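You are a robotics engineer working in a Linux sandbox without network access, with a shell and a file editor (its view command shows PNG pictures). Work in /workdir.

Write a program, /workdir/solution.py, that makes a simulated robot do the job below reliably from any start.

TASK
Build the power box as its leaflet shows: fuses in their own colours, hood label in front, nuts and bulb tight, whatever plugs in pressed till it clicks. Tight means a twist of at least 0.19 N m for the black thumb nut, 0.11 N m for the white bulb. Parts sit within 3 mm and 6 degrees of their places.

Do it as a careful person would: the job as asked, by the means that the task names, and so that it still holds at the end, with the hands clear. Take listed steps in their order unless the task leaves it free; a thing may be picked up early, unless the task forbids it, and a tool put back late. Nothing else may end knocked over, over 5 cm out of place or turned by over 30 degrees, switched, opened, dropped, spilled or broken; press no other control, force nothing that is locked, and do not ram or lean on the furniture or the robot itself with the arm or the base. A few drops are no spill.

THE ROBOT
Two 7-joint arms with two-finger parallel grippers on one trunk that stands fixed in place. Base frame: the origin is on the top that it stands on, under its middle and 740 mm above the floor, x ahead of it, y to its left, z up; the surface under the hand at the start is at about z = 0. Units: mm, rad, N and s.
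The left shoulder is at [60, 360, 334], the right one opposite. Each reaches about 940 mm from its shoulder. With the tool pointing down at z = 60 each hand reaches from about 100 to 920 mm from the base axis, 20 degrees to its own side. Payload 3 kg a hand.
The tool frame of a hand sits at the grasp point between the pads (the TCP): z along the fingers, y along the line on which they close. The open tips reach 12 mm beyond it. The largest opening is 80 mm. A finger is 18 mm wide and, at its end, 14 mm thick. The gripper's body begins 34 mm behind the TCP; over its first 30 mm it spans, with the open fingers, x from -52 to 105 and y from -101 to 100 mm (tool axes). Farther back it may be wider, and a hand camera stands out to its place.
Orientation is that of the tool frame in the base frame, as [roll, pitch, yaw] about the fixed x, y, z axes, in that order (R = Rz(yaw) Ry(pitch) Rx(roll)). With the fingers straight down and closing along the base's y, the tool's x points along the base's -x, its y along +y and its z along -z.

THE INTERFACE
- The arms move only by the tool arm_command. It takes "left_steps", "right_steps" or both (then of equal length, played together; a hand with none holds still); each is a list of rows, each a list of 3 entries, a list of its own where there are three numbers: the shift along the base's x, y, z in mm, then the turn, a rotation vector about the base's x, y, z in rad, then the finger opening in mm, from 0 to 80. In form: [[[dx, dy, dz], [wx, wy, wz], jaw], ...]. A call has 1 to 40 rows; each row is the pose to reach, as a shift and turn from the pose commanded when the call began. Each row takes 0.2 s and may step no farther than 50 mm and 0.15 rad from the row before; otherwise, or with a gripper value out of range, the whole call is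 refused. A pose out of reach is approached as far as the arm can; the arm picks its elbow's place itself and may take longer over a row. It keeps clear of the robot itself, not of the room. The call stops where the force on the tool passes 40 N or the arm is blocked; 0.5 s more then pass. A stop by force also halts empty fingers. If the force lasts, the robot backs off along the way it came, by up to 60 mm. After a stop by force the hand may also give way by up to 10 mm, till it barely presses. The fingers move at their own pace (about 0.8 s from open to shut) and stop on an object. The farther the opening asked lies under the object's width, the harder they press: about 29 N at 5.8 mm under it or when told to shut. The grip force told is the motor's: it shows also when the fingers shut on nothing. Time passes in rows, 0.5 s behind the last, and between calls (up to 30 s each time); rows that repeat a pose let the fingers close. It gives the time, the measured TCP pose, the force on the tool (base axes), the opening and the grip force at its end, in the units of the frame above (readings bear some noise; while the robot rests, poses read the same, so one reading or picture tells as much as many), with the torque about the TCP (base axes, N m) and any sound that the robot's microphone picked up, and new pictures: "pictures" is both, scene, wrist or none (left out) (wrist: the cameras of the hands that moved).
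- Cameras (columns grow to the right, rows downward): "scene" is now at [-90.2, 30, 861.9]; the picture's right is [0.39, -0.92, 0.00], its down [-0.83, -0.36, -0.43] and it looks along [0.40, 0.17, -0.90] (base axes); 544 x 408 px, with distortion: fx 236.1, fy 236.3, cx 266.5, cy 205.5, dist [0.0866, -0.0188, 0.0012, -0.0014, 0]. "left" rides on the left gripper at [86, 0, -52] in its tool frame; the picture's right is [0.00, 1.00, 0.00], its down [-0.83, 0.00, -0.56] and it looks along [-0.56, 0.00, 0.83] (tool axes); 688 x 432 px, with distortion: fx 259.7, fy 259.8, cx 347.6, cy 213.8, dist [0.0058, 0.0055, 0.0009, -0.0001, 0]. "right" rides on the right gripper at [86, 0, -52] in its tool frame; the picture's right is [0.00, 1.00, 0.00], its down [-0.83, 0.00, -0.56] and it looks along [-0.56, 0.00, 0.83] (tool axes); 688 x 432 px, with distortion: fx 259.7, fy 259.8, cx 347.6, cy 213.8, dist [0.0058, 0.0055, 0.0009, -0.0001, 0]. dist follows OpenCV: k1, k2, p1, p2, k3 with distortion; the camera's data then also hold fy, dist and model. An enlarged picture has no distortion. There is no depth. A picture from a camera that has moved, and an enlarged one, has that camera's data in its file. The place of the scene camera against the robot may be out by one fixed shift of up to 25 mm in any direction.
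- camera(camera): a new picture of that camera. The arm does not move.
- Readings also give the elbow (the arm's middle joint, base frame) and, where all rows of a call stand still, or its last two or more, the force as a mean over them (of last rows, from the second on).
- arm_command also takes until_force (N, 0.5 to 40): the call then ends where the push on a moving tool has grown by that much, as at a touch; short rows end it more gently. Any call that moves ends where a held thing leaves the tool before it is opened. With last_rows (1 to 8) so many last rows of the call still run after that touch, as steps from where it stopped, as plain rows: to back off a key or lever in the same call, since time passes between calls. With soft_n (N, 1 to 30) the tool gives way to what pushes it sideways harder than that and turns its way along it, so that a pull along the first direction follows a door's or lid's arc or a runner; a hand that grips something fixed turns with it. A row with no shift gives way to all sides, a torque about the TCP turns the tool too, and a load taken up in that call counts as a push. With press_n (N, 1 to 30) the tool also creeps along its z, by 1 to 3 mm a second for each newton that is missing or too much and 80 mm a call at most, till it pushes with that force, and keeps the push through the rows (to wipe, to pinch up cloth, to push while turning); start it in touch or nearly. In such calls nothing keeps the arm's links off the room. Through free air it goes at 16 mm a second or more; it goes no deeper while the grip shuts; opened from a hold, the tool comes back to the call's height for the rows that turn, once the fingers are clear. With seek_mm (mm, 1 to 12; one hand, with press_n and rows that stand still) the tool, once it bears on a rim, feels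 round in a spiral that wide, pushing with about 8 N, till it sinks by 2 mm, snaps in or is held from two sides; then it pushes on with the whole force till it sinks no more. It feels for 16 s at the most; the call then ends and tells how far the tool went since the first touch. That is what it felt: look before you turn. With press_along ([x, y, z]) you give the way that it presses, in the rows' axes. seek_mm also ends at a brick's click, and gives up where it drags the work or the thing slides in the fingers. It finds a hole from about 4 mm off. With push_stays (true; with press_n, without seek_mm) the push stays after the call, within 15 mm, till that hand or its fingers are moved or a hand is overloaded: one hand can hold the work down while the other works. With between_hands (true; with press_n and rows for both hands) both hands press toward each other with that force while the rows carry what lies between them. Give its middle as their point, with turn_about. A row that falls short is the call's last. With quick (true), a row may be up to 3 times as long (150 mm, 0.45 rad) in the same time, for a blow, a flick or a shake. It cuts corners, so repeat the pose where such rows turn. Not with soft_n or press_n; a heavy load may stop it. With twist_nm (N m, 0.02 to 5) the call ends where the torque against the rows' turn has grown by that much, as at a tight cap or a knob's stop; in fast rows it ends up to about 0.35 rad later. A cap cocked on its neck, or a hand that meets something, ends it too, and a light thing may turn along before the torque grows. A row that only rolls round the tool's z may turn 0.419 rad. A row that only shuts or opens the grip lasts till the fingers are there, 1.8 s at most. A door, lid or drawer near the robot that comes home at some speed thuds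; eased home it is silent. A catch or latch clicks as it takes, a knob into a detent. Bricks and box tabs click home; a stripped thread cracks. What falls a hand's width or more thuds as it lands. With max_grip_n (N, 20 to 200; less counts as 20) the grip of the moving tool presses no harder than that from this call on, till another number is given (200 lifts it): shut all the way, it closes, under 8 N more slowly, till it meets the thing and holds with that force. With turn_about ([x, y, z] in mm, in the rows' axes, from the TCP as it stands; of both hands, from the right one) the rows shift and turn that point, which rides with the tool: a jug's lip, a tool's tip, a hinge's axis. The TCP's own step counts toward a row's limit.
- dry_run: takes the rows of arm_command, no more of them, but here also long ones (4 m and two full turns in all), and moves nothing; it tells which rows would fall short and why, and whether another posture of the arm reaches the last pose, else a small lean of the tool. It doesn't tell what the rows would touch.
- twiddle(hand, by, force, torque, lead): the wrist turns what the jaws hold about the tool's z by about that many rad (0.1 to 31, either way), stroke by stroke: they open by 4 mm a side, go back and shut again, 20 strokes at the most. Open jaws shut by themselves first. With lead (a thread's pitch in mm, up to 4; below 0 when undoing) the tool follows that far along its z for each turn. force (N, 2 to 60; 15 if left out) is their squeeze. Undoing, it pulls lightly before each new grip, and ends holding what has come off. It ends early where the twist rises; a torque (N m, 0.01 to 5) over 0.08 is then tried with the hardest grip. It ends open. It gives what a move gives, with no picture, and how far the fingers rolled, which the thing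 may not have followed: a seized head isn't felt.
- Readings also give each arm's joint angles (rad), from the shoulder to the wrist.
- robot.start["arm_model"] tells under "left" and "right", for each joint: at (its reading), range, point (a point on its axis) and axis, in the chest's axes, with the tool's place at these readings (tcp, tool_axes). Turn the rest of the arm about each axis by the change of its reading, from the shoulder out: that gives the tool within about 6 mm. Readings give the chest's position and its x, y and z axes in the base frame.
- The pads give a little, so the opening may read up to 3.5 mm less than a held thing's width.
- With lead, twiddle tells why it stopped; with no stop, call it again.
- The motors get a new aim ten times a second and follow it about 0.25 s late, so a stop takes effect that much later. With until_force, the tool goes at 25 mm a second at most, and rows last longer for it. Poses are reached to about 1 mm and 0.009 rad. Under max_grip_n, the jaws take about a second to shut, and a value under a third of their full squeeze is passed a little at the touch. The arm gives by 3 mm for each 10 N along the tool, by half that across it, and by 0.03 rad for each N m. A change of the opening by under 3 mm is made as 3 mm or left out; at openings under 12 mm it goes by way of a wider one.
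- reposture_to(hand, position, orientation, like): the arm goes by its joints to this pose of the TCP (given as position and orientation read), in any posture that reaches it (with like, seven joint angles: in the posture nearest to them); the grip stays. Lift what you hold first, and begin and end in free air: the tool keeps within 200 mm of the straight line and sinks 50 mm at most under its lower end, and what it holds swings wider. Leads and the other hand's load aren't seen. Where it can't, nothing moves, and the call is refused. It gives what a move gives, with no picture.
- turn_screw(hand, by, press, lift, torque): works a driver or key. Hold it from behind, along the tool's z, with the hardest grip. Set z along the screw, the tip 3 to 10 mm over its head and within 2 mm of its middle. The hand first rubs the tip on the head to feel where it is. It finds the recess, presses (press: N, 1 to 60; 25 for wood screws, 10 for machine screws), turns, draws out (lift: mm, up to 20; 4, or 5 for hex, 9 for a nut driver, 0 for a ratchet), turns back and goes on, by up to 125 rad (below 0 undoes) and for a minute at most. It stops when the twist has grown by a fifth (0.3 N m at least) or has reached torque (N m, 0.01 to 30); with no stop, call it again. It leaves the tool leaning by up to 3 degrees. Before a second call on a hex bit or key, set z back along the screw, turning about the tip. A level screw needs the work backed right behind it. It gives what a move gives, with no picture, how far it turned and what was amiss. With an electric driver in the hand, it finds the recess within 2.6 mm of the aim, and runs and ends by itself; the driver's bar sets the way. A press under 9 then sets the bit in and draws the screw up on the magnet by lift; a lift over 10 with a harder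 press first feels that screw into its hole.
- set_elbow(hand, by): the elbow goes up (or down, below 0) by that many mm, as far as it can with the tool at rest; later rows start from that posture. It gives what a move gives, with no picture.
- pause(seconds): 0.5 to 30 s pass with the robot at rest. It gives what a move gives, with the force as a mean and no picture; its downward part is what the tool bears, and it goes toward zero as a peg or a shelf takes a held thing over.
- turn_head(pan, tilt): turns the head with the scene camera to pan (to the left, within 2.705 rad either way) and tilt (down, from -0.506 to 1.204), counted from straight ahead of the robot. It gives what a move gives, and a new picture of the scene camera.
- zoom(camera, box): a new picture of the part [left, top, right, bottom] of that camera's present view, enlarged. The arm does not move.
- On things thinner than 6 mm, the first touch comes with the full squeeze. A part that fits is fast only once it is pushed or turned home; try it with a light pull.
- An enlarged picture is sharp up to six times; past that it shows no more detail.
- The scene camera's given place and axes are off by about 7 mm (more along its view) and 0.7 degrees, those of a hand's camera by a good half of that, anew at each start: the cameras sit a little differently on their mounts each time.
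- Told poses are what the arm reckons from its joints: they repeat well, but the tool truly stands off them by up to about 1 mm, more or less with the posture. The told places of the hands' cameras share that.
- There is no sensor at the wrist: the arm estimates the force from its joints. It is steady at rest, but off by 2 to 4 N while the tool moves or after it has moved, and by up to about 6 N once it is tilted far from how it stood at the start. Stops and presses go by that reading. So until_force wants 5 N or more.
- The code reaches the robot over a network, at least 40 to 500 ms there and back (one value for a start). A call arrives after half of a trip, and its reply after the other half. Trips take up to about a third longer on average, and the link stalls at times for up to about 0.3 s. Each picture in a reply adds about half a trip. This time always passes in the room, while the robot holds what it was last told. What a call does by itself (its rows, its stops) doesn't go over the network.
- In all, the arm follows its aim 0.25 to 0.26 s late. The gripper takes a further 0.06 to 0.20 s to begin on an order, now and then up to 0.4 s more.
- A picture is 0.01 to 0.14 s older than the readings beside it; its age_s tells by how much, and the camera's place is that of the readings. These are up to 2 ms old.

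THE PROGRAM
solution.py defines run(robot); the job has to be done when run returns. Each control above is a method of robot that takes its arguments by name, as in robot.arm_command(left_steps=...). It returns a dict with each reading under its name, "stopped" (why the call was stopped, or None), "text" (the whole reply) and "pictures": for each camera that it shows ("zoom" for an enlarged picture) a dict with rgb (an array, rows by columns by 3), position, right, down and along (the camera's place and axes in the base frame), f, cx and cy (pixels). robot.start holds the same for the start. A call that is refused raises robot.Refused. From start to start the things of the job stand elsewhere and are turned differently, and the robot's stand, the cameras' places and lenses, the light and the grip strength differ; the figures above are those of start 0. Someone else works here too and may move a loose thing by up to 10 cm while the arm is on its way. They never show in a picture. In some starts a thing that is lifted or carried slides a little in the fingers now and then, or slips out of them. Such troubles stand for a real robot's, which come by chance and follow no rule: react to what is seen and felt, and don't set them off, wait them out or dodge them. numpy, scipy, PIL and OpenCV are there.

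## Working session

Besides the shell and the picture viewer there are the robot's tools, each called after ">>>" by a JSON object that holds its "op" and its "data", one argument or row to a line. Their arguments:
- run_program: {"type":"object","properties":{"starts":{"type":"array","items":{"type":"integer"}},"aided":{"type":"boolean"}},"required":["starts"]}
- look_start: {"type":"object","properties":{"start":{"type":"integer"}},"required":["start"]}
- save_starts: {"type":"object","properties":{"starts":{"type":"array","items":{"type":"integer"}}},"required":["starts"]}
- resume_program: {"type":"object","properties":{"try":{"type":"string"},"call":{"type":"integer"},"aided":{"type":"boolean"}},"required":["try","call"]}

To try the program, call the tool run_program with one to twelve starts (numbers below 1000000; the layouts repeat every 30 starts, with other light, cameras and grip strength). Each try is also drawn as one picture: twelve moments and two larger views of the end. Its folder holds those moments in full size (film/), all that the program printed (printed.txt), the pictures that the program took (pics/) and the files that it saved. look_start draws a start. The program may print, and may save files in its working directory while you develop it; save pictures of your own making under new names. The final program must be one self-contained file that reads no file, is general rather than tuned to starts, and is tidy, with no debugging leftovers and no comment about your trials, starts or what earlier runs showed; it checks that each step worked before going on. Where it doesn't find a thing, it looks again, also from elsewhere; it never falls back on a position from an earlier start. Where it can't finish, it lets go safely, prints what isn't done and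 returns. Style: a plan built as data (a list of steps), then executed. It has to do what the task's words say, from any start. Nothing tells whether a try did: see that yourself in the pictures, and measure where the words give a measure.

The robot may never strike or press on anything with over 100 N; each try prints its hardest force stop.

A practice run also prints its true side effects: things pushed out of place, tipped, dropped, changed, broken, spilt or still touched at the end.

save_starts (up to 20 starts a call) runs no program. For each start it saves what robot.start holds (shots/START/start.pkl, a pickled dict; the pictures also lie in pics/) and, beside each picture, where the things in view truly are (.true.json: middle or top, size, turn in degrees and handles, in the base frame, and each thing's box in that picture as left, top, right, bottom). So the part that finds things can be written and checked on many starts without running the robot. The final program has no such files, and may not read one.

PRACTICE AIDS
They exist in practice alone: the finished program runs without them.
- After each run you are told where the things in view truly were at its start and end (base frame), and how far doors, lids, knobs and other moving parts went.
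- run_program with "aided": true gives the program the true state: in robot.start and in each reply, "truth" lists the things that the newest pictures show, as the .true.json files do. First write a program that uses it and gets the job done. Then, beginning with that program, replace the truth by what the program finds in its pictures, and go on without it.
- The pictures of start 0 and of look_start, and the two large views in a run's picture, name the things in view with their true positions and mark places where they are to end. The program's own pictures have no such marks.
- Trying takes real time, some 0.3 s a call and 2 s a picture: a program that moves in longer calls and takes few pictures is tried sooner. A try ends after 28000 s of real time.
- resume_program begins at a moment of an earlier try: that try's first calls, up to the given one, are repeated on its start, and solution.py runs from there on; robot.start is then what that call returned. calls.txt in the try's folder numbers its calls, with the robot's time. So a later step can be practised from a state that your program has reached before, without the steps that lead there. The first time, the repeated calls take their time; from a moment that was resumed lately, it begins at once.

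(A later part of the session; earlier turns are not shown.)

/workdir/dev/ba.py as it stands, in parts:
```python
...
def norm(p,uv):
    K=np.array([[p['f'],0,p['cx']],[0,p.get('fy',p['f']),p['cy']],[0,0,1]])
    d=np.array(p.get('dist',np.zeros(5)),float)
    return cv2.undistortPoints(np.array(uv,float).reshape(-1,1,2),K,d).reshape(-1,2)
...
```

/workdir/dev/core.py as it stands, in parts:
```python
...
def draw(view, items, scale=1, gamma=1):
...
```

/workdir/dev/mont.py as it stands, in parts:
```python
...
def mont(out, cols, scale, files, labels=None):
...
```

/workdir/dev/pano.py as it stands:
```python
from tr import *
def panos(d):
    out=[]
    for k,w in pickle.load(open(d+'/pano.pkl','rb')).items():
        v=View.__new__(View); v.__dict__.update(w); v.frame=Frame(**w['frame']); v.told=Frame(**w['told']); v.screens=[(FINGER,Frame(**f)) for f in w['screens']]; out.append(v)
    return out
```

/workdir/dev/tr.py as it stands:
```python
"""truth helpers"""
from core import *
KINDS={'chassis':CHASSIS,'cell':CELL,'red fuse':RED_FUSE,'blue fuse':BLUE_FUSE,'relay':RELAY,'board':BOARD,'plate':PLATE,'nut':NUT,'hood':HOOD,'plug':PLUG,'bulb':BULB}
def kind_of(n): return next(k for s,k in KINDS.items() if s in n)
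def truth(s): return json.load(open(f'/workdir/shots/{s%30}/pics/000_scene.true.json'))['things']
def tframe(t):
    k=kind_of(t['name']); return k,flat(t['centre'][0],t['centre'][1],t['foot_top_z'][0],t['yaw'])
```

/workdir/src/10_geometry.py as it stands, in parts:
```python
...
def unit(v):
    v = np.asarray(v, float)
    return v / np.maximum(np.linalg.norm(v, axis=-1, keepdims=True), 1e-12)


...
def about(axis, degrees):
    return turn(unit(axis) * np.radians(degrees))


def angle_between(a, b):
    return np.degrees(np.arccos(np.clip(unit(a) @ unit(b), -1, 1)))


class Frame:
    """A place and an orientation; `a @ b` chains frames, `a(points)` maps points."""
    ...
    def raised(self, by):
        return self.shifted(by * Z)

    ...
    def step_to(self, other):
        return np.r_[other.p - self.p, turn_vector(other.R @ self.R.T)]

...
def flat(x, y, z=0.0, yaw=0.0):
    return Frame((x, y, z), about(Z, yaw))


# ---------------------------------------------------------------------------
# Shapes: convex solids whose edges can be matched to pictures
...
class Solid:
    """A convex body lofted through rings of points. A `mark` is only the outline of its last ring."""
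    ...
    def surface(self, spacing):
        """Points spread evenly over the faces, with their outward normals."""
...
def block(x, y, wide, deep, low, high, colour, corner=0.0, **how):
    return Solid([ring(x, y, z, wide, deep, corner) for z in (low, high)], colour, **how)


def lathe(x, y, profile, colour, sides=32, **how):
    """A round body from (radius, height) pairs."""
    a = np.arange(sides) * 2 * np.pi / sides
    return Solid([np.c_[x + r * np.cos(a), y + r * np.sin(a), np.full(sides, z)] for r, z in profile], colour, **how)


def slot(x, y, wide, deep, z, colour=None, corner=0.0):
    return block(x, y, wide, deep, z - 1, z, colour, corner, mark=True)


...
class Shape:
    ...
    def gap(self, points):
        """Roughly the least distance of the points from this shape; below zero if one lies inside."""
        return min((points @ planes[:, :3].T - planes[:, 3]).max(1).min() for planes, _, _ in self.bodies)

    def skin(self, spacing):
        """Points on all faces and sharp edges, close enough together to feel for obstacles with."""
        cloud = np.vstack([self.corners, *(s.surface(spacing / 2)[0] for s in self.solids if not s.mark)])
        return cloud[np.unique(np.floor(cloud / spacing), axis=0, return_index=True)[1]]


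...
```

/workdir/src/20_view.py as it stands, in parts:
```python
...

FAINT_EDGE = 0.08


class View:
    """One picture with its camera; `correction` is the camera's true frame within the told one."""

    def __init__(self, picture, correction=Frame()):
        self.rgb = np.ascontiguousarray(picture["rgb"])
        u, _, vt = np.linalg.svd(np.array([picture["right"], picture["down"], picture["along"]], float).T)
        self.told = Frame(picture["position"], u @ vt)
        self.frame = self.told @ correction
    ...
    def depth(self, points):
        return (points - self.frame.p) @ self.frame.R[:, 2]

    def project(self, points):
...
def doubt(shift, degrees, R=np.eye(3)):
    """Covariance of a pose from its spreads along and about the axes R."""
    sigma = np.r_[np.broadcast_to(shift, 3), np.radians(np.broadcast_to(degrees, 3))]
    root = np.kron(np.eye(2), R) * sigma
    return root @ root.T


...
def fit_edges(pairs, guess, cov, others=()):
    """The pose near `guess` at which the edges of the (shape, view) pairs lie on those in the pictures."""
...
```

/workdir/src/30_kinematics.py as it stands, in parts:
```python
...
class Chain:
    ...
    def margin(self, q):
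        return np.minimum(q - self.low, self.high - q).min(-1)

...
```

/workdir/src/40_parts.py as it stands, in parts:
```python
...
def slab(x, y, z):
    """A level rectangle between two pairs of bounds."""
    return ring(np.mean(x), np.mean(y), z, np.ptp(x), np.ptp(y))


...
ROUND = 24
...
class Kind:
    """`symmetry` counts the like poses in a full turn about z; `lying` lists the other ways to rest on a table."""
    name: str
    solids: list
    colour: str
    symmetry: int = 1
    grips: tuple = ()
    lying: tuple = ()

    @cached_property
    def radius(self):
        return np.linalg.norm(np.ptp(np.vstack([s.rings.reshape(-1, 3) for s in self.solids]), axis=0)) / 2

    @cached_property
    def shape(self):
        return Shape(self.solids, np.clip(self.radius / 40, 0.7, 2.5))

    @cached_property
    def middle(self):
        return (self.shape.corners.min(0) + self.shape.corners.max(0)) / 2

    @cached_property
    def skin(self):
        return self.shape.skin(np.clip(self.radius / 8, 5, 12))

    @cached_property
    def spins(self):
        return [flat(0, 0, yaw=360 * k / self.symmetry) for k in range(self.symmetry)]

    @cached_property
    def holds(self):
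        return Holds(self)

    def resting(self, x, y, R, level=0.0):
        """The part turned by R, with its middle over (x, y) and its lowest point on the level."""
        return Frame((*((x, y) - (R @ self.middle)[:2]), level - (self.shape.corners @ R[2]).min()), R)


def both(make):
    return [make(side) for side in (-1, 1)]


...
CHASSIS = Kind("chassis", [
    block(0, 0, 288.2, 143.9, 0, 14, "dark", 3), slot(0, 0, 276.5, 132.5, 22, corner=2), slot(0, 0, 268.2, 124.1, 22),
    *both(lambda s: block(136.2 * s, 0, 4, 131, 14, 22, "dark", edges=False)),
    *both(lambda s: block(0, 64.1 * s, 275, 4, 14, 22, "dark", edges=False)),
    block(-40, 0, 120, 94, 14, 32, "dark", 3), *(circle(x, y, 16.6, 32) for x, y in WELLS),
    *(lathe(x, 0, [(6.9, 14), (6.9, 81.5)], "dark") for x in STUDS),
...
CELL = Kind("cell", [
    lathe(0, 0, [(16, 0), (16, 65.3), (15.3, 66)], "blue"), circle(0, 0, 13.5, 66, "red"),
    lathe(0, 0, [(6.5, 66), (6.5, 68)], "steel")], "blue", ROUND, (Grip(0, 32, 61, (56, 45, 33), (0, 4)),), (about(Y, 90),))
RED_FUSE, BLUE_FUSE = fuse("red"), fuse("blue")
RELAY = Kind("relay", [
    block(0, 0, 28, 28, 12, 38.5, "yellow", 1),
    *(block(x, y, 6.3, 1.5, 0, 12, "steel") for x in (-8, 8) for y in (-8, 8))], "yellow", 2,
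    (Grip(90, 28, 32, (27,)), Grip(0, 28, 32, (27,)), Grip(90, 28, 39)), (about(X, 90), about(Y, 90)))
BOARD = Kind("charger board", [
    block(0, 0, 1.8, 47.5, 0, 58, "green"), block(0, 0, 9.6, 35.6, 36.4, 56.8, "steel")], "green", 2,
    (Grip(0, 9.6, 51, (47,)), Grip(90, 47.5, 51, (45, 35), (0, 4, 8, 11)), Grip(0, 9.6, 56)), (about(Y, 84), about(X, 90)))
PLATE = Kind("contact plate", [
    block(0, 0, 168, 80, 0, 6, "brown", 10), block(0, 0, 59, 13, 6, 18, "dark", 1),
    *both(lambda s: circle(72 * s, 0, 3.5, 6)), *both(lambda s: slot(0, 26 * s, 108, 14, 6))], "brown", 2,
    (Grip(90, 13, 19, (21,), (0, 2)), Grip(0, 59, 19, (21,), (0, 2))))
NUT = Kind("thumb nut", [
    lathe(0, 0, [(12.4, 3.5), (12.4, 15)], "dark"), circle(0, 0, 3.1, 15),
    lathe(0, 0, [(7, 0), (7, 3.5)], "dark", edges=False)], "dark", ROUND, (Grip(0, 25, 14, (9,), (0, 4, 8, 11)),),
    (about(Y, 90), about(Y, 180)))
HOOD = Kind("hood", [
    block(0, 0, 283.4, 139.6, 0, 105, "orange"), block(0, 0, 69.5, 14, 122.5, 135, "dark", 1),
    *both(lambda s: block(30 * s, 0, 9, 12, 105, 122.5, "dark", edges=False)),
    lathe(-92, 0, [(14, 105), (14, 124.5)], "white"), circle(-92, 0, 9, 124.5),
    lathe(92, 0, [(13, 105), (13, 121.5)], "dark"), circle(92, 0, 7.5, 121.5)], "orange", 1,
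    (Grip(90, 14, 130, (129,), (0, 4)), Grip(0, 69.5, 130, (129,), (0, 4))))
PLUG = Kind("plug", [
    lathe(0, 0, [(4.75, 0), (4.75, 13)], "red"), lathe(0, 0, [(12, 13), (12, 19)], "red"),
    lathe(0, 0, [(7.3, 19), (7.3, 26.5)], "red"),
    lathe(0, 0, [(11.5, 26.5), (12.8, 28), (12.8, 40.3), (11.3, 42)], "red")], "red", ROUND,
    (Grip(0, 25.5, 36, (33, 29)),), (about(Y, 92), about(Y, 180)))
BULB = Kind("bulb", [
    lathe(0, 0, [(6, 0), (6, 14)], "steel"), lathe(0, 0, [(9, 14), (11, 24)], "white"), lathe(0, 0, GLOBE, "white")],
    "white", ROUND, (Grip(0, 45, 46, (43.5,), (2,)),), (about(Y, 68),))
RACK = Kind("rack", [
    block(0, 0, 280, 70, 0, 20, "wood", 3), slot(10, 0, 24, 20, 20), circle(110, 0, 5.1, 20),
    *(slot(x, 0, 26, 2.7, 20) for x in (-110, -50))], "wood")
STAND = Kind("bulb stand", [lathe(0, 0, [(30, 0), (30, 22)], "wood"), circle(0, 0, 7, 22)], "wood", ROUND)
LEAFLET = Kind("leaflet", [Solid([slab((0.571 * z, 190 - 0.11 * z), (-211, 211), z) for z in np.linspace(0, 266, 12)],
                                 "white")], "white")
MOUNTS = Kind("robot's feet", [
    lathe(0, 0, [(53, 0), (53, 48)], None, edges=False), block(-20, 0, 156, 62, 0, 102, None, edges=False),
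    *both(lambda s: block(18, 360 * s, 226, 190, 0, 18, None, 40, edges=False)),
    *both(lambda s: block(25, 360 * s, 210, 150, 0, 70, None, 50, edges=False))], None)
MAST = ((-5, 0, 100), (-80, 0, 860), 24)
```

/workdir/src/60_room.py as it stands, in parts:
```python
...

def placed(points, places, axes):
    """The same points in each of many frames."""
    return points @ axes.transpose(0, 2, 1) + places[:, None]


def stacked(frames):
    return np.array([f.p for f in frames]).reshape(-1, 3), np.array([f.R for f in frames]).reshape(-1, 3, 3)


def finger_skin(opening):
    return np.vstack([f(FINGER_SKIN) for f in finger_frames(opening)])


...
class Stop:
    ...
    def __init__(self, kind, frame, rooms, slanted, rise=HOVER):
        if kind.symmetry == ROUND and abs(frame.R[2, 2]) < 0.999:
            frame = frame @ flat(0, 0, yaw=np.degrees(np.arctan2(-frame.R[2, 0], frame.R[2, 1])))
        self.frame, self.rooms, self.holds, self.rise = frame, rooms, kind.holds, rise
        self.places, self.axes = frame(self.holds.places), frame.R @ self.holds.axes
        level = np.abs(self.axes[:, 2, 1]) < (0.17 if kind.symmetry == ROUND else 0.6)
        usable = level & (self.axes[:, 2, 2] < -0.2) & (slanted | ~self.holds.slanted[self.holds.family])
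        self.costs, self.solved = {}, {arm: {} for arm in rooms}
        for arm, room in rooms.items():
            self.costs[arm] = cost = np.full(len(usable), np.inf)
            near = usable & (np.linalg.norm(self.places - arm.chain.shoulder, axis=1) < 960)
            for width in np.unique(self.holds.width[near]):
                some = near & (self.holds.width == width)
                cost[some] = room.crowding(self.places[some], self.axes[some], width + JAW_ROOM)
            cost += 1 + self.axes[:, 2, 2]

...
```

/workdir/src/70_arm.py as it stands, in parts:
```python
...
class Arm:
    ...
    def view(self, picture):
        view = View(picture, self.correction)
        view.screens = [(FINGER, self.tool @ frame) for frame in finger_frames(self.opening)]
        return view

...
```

View /workdir/dev/v/a.png

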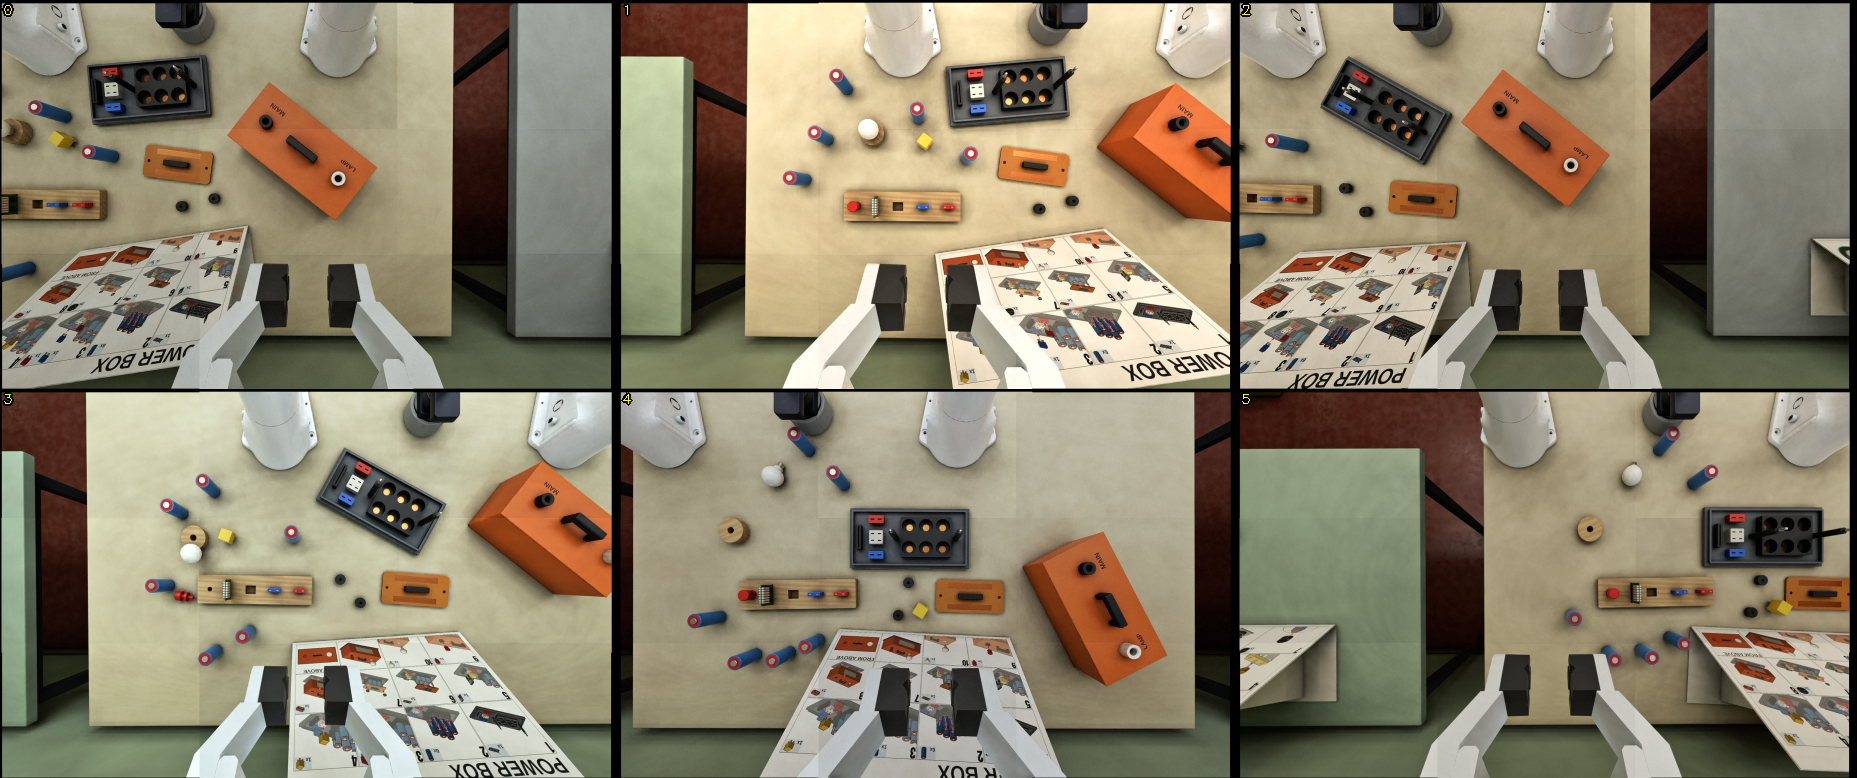

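```bash
cd /workdir && python - <<'EOF'
s=open('src/40_parts.py').read()
s=s.replace('"brown"','"orange"')
s=s.replace("(0, 4)),), (about(Y, 90),))\nRED","(0, 4)),),\n    (about(X, 90), about(X, 180)))\nRED").replace("(about(Y, 90), about(Y, 180)))\nHOOD","(about(X, 90), about(X, 180)))\nHOOD").replace("(about(Y, 92), about(Y, 180))","(about(X, 91), about(X, 180))").replace("(about(Y, 68),)","(about(X, 68),)")
a=s.index('LEAFLET = '); 
s=s[:a]+'''LEAFLET = Kind("leaflet", [
    Solid([slab((0.571 * z, 190 - 0.11 * z), (-211, 211), z) for z in np.linspace(0, 266, 12)], "print", edges=False),
    slot(0, 0, 306, 422, 0, "white").at(Frame((76, 0, 133), about(Y, -60.3)))], "white")
MOUNTS = Kind("robot's feet", [
    lathe(0, 0, [(53, 0), (53, 48)], "steel", edges=False), block(-20, 0, 156, 62, 0, 102, "steel", edges=False),
    *both(lambda s: block(18, 360 * s, 226, 190, 0, 18, "steel", 40, edges=False)),
    *both(lambda s: block(25, 360 * s, 210, 150, 0, 70, "steel", 50, edges=False))], "steel")
COLUMNS = [*both(lambda s: lathe(60, 360 * s, [(70, 0), (70, 300)], "steel")), block(-20, 0, 80, 50, 100, 400, "steel")]
MAST = ((-5, 0, 100), (-80, 0, 860), 24)
'''
s=s.replace('''    def resting(self, x''','''    @cached_property
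    def paint(self):
        """Points on the coloured faces: their places, normals and indices into COLOURS."""
        spacing, patches = self.radius / 7, []
        for solid in self.solids:
            if solid.colour in COLOURS:
                points, normals = solid.surface(spacing)
                bare = [self.shape.gap((p + 0.4 * n)[None]) > 0 or solid.mark for p, n in zip(points, normals)]
                patches.append(np.c_[points, normals, np.full(len(points), list(COLOURS).index(solid.colour))][bare])
        patches = np.vstack(patches)
        return patches[:, :3], patches[:, 3:6], patches[:, 6].astype(int)

    def plain(self, frame):
        """The like pose of a round part that has its x level and its y rising; any other part's as it is."""
        if self.symmetry != ROUND or abs(frame.R[2, 2]) > 0.9999:
            return frame
        return frame @ flat(0, 0, yaw=np.degrees(np.arctan2(-frame.R[2, 0], frame.R[2, 1])))

    def lowest(self, frame):
        return frame(self.shape.corners)[:, 2].min()

    def resting(self, x''')
open('src/40_parts.py','w').write(s)
s=open('src/60_room.py').read()
a=s.index("        if kind.symmetry == ROUND and abs(frame"); b=s.index("        self.frame, self.rooms, self.holds")
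s=s[:a]+"        frame = kind.plain(frame)\n"+s[b:]
a=s.index("def placed("); b=s.index("def finger_skin")
move=s[a:b]; s=s[:a]+s[b:]
open('src/60_room.py','w').write(s)
s=open('src/10_geometry.py').read()
s=s.replace('''    return Frame((x, y, z), about(Z, yaw))

''','''    return Frame((x, y, z), about(Z, yaw))


'''+move.rstrip()+"\n\n")
open('src/10_geometry.py','w').write(s)
s=open('src/20_view.py').read()
s=s.replace('''FAINT_EDGE = 0.08
''','''FAINT_EDGE = 0.08

# Bounds of log(red / green), log(blue / green) and log(brightness), each against the table's.
COLOURS = {
    "table": ((-0.07, 0.06), (-0.07, 0.06), (-0.5, 0.5)), "wood": ((0.05, 0.26), (-0.45, -0.07), (-0.9, 1)),
    "red": ((0.72, 9), (-0.4, 0.5), (-9, 9)), "orange": ((0.27, 1.0), (-9, -0.2), (-9, 9)),
    "yellow": ((-0.2, 0.28), (-9, -0.45), (-0.8, 9)), "green": ((-9, -0.22), (-0.6, 0.2), (-9, -0.3)),
    "blue": ((-9, -0.25), (0.33, 9), (-9, 9)), "white": ((-0.25, 0.08), (0.07, 0.36), (-0.3, 9)),
    "dark": ((-0.25, 0.12), (0.0, 0.38), (-9, -0.5)), "steel": ((-0.25, 0.08), (0.06, 0.38), (-9, 9))}
''')
open('src/20_view.py','w').write(s)
EOF
cat > src/50_search.py <<'EOF'


# ---------------------------------------------------------------------------
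# Finding things
# ---------------------------------------------------------------------------

def table_colour(view):
    """The colour of the table in a view of most of it."""
    pixels = view.project(np.mgrid[0:550:10, -400:400:10, 0:1].reshape(3, -1).T)
    columns, rows = pixels[view.inside(pixels)].astype(int).T
    return np.median(view.rgb[rows, columns], 0)


class Tints:
    """How well each pixel of a view suits each of COLOURS, from -1 to 1; 0 where the fingers are in the way."""

    TAKEN = -0.3

    def __init__(self, view, table):
        self.view = view
        logs = np.log((cv2.GaussianBlur(view.rgb, (3, 3), 0) + np.float32(8)) / np.float32(table + 8))
        features = logs[..., 0] - logs[..., 1], logs[..., 2] - logs[..., 1], logs.max(-1)
        self.maps = np.ones((len(COLOURS), *view.rgb.shape[:2]), np.float16)
        for index, bounds in enumerate(COLOURS.values()):
            self.maps[index] = np.clip(np.minimum.reduce([np.minimum(f - low, high - f) / soft for f, (low, high), soft
                                                          in zip(features, bounds, (0.04, 0.04, 0.12))]), -1, 1)
        self.maps[:, view.rgb.max(-1) == 0] = 0
        for shape, frame in view.screens:
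            for solid in shape.solids:
                self.maps[(slice(None), *self.cover(frame(solid.rings), 1.5))] = 0

    def cover(self, rings, margin):
        """Rows and columns of the pixels on a convex body, or up to `margin` mm beside it."""
        points = rings.reshape(-1, 3)
        hull = cv2.convexHull(np.round(self.view.project(points)).astype(np.int32))
        mask = np.zeros(self.maps.shape[1:], np.uint8)
        cv2.fillConvexPoly(mask, hull, 1)
        cv2.polylines(mask, [hull], True, 1, 1 + int(2 * margin * self.view.focal[0] / max(self.view.depth(points).mean(), 50)))
        x, y, wide, high = cv2.boundingRect(mask)
        rows, columns = np.nonzero(mask[y:y + high, x:x + wide])
        return rows + y, columns + x

    def explain(self, solids, frame):
        """Takes the pixels that these solids account for out of the search for other things."""
        for solid in (s for s in solids if s.colour):
            rows, columns = self.cover(frame(solid.rings), 3 if solid.colour != "print" else 8)
            if solid.colour in COLOURS:
                own = self.maps[list(COLOURS).index(solid.colour), rows, columns] > -0.9
                rows, columns = rows[own], columns[own]
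            self.maps[:, rows, columns] = np.where(self.maps[:, rows, columns] == 0, 0, self.TAKEN)

    def at(self, colours, points):
        pixels = self.view.project(points) + 0.5
        inside = self.view.inside(pixels)
        pixels = np.where(inside[..., None], pixels, 0).astype(int)
        return self.maps[colours, pixels[..., 1], pixels[..., 0]].astype(np.float32) * inside

    def around(self, colour, points, radius):
        """The mean suitability for a colour within about `radius` mm of each point."""
        shrink = max(1.0, radius * self.view.focal[0] / self.view.depth(points).mean() / 2)
        small = cv2.resize(self.maps[list(COLOURS).index(colour)].astype(np.float32), None, fx=1 / shrink, fy=1 / shrink,
                           interpolation=cv2.INTER_AREA)
        pixels = self.view.project(points)
        columns, rows = np.clip(pixels / shrink, 0, np.array(small.shape[::-1]) - 1).astype(int).T
        return cv2.GaussianBlur(small, (0, 0), 1.2)[rows, columns] * self.view.inside(pixels)

    def agreement(self, kind, places, axes):
        """For many poses of a kind: the area that shows in its colours less that which doesn't, and all that shows."""
        points, normals, colours = kind.paint
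        points = placed(points, places, axes)
        facing = np.maximum(0, (unit(self.view.frame.p - points) * (normals @ axes.transpose(0, 2, 1))).sum(-1))
        values = self.at(colours, points)
        return (facing * values).sum(1), (facing * (values != 0)).sum(1)


def table_outline(tints):
    """The table's corners, from where its colour shows."""
    grid = np.mgrid[-150:900:10, -1100:1100:10, 0:1][..., 0].transpose(1, 2, 0)
    shows = np.any([t.at(0, grid) > 0 for t in tints], 0)
    labels, count = ndimage.label(ndimage.binary_dilation(ndimage.binary_opening(shows, iterations=2)))
    sizes = np.bincount(labels[labels > 0])
    return cv2.boxPoints(cv2.minAreaRect(grid[sizes[labels] > 0.08 * sizes.max()][:, :2].astype(np.float32)))


def within(outline, points, margin=0):
    """Which points lie inside a rectangle by at least the margin."""
    sides = outline[[1, 3]] - outline[0]
    along = (points[..., :2] - outline[0]) @ unit(sides).T
    return ((along > margin) & (along < np.linalg.norm(sides, axis=1) - margin)).all(-1)


def settled(kind, frame, shift):
    """The pose that its weight would give a thing seen at about this pose, and the doubt that is left."""
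    frame = kind.plain(frame)
    rests = [spin.R @ R[2] for R in (np.eye(3), *kind.lying) for spin in kind.spins]
    up = frame.R @ max(rests, key=lambda v: v @ frame.R[2])
    tilt, middle = angle_between(up, Z), frame(kind.middle)
    R = about(np.cross(up, Z), tilt) @ frame.R
    level = Frame(middle - R @ kind.middle, R)
    if not kind.lying or (tilt < 12 and abs(kind.lowest(level)) < 3.5):
        return level.raised(-kind.lowest(level)), doubt((shift, shift, 1.2), (0.5, 0.5, 1 + 40 * shift / kind.radius))
    return frame, doubt(shift, 4)


def colour_poses(kind, tints, spots):
    """Poses near the spots at which a kind covers its colours best, best first."""
    key = kind.paint[0][kind.paint[2] == list(COLOURS).index(kind.colour)].mean(0)
    heights = np.arange(5, 125, 7.0) if kind.lying else [key[2]]
    grid = np.vstack([np.c_[spots, np.full(len(spots), z)] for z in heights])
    heat = sum(t.around(kind.colour, grid, kind.radius / 3) + 1 for t in tints) - 0.001 * grid[:, 2]
    seeds = []
    for _ in range(10):
        seeds.append(grid[heat.argmax()])
        heat[np.linalg.norm((grid - seeds[-1]) * (1, 1, 0.5), axis=1) < 0.7 * kind.radius] = -np.inf
    starts = [[about(Z, yaw) @ R for yaw in np.arange(0, 360, 12)] for R in (np.eye(3), *kind.lying)]
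    axes = np.tile(np.array(starts), (len(seeds), 1, 1, 1))
    middles = np.broadcast_to(np.repeat(seeds, len(starts), 0)[:, None], axes.shape[:-1])

    def best_of(middles, axes):
        places = middles - axes @ key
        places[..., 2] *= bool(kind.lying)
        scores, shown = sum(np.array(t.agreement(kind, places.reshape(-1, 3), axes.reshape(-1, 3, 3))) for t in tints)
        low = (axes[..., 2, :] @ kind.skin.T).min(-1) + places[..., 2]
        scores = scores.reshape(low.shape) - shown.reshape(low.shape) * np.maximum(-0.03 * (low + 2), 0.001 * low)
        best = np.arange(len(scores)), scores.argmax(1)
        return middles[best], axes[best], scores[best]

    middles, axes, scores = best_of(middles, axes)
    rng, free = np.random.default_rng(0), (1, 1, 1) if kind.lying else (0, 0, 1)
    for size, keep in zip((1, 1, 0.7, 0.7, 0.5, 0.35, 0.25, 0.15, 0.1, 0.06), (40, 24, 16, 12, 10, 8, 8, 8, 8, 8)):
        top = np.argsort(-scores)[:keep]
        steps = rng.normal(size=(len(top), 50, 6)) * size * rng.random((len(top), 50, 1)) * (np.arange(50) > 0)[:, None]
        turns = Rotation.from_rotvec(steps[..., 3:].reshape(-1, 3) * free * 0.35).as_matrix().reshape(len(top), 50, 3, 3)
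        middles, axes, scores = best_of(middles[top, None] + steps[..., :3] * kind.radius / 4, turns @ axes[top, None])
    return [Frame(middles[i] - axes[i] @ key, axes[i]) for i in np.argsort(-scores)]


def likeness(kind, fit, tints):
    """How much a fitted pose looks like the thing, by edges and by colours; about 1 at best."""
    scores, shown = sum(np.array(t.agreement(kind, *stacked([fit.frame]))) for t in tints)
    return 0.5 * fit.support + 0.5 * scores[0] / max(shown[0], 0.15 * len(kind.paint[0]))


def search(kind, tints, spots, others):
    """The likeliest pose of a kind near the spots, and its likeness."""
    pairs, best, tried = [(kind.shape, t.view) for t in tints], (-1, None), []
    for pose in colour_poses(kind, tints, spots)[:6]:
        if any(kind.alike(pose, other, 0.15 * kind.radius) for other in tried):
            continue
        tried.append(pose)
        guess, cov = settled(kind, pose, 1.5 + kind.radius / 60)
        fit = fit_edges(pairs, guess, cov, others)
        best = max(best, (likeness(kind, fit, tints), fit.frame), key=lambda b: b[0])
    return best
EOF
python - <<'EOF'
s=open('/workdir/src/40_parts.py').read()
s=s.replace('''    def lowest(self''','''    def apart(self, a, b):
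        """How far the middle moves, and by how many degrees the part turns, between two poses of it."""
        if self.symmetry == ROUND:
            degrees = angle_between(a.R[:, 2], b.R[:, 2])
        else:
            degrees = min(np.degrees(np.linalg.norm(a.step_to(b @ spin)[3:])) for spin in self.spins)
        return np.linalg.norm(a(self.middle) - b(self.middle)), degrees

    def alike(self, a, b, mm, degrees=12):
        return np.less(self.apart(a, b), (mm, degrees)).all()

    def lowest(self''')
open('/workdir/src/40_parts.py','w').write(s)
EOF
cd dev; cat > tsearch.py <<'EOF'
from pano import *
import time
ORDER=[LEAFLET,HOOD,CHASSIS,PLATE,RACK,STAND]+[CELL]*6+[BULB,RELAY,BOARD,PLUG,RED_FUSE,BLUE_FUSE,NUT,NUT]
def go(d,extra=False):
    s=int(d.split('start')[1]); V=panos(d); t0=time.time()
    tints=[Tints(v,table_colour(v)) for v in V]; out=table_outline(tints)
    for t in tints: t.explain(MOUNTS.solids+COLUMNS,Frame())
    spots=np.mgrid[-60:800:6,-1000:1000:6].reshape(2,-1).T; spots=spots[within(out,spots)]
    found=[]; T=truth(s); txt=[]
    for k in ORDER+([CELL,NUT,PLUG,RED_FUSE,BLUE_FUSE,BULB,BOARD,RELAY,STAND] if extra else []):
        sc,f=search(k,tints,spots,[(a.shape,b) for a,b in found])
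        if len(found)>=len(ORDER): txt.append('x%s %.2f'%(k.name[:5],sc)); continue
        found.append((k,f))
        for t in tints: t.explain(k.solids,f)
        c=[t for t in T if kind_of(t['name']) is k]; e=''
        if c:
            t=min(c,key=lambda t:np.linalg.norm(t['centre']-f(k.middle))); d_=np.linalg.norm(t['centre']-f(k.middle)); tl=angle_between(f.R[:,2],Z)
            dy=(f.yaw-t['yaw']+180/k.symmetry)%(360/k.symmetry)-180/k.symmetry if k.symmetry<24 and tl<30 else 0
            if d_>4 or abs(tl-t['tilt'])>5 or abs(dy)>4: e='!(%.0fmm tilt %.0f/%.0f yaw %.0f)'%(d_,tl,t['tilt'],dy)
        txt.append('%s %.2f%s'%(k.name[:5],sc,e))
    print(s,'%.0fs'%(time.time()-t0),' '.join(txt),flush=True)
    return V,found
if __name__=='__main__':
    ims=[]
    for d in sys.argv[1:]:
        V,found=go(glob.glob('/workdir/runs/'+d)[0],True); ims+=[draw(v,[(k.shape,f) for k,f in found])[50:1150] for v in V]
    mont('v/a.png',2,.45,ims[:4])
EOF
rm -f v/a.png; python tsearch.py 010_start21 011_start7
```

```text
21 43s leafl 0.50 hood 0.68 chass 0.53 conta 0.59 rack 0.73 bulb  0.72 cell 0.76!(8mm tilt 179/0 yaw 0) cell 0.47!(85mm tilt 114/0 yaw 0) cell 0.35 cell 0.36 cell 0.31 cell 0.00!(646mm tilt 90/0 yaw 0) bulb 0.54 relay 0.63 charg 0.06!(824mm tilt 84/3 yaw 0) plug 0.61!(21mm tilt 171/180 yaw 0) red f 0.68 blue  0.43!(8mm tilt 13/0 yaw 0) thumb 0.65 thumb 0.62!(4mm tilt 171/0 yaw 0) xcell 0.00 xthumb 0.60 xplug 0.36 xred f 0.30 xblue  0.30 xbulb 0.50 xcharg 0.07 xrelay 0.34 xbulb  0.04
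7 47s leafl 0.38 hood 0.71 chass 0.36!(616mm tilt 0/0 yaw -4) conta 0.66 rack 0.41 bulb  0.41 cell 0.66!(5mm tilt 9/0 yaw 0) cell 0.58!(18mm tilt 153/0 yaw 0) cell 0.40!(14mm tilt 152/0 yaw 0) cell 0.41!(131mm tilt 140/0 yaw 0) cell 0.35!(187mm tilt 94/0 yaw 0) cell 0.45!(187mm tilt 92/0 yaw 0) bulb 0.76!(7mm tilt 39/0 yaw 0) relay 0.57 charg 0.25!(308mm tilt 103/3 yaw 0) plug 0.41!(420mm tilt 144/0 yaw 0) red f 0.48!(226mm tilt 86/0 yaw 0) blue  0.66!(260mm tilt 69/0 yaw 0) thumb 0.58!(311mm tilt 0/0 yaw 0) thumb 0.57!(293mm tilt 1/0 yaw 0) xcell 0.28 xthumb 0.60 xplug 0.18 xred f 0.35 xblue  0.35 xbulb 0.57 xcharg 0.32 xrelay 0.29 xbulb  0.43
```

```bash
cd /workdir/dev; export OMP_NUM_THREADS=1 OPENBLAS_NUM_THREADS=1; python -m cProfile -s tottime tsearch.py 010_start21 2>&1 | head -24 | cut -c1-150; cat > t.py <<'EOF'
from pano import *
PAL=np.array([(170,200,210),(60,120,160),(0,0,255),(0,128,255),(0,255,255),(0,200,0),(255,80,0),(255,255,255),(0,0,0),(130,130,130),(255,0,255)],np.uint8)
def lab(t):
    m=t.maps.astype(np.float32); m[-1]*=.5; l=m.argmax(0); l[m.max(0)<=0]=len(COLOURS); return PAL[l]
if __name__=='__main__':
    ims=[]
    for d in('010_start21','011_start7'):
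        for v in panos('/workdir/runs/'+d): ims.append(lab(Tints(v,table_colour(v)))[:1100])
    mont('v/a.png',2,.45,ims)
EOF
rm -f v/a.png; python t.py; cp t.py lab.py
```

```text
21 39s leafl 0.50 hood 0.68 chass 0.53 conta 0.59 rack 0.73 bulb  0.72 cell 0.76!(8mm tilt 179/0 yaw 0) cell 0.47!(85mm tilt 114/0 yaw 0) cell 0.35 ce
         5128645 function calls (5112475 primitive calls) in 40.202 seconds

   Ordered by: internal time

   ncalls  tottime  percall  cumtime  percall filename:lineno(function)
   306648    9.758    0.000    9.758    0.000 {method 'reduce' of 'numpy.ufunc' objects}
    13297    6.412    0.000    6.729    0.001 20_view.py:48(project)
      539    4.516    0.008    4.516    0.008 {GaussianBlur}
    30368    2.599    0.000    4.118    0.000 10_geometry.py:195(hides)
       29    1.798    0.062   19.729    0.680 50_search.py:105(colour_poses)
      976    1.353    0.001   12.546    0.013 50_search.py:67(agreement)
      978    1.182    0.001    6.413    0.007 50_search.py:52(at)
      477    1.120    0.002   10.927    0.023 20_view.py:105(scores)
      976    1.048    0.001    1.049    0.001 10_geometry.py:80(placed)
     2966    0.727    0.000    2.540    0.001 20_view.py:70(inside)
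        2    0.727    0.363    1.411    0.706 50_search.py:19(__init__)
    38248    0.722    0.000    4.474    0.000 _linalg.py:2623(norm)
     2869    0.717    0.000    0.872    0.000 numeric.py:1556(cross)
    18469    0.696    0.000    0.696    0.000 {method 'astype' of 'numpy.ndarray' objects}
     6592    0.506    0.000    2.252    0.000 10_geometry.py:17(unit)
     2853    0.456    0.000    0.456    0.000 {remap}
    15410    0.410    0.000    0.410    0.000 _methods.py:98(_clip)
     4128    0.221    0.000    0.221    0.000 20_view.py:45(depth)
```

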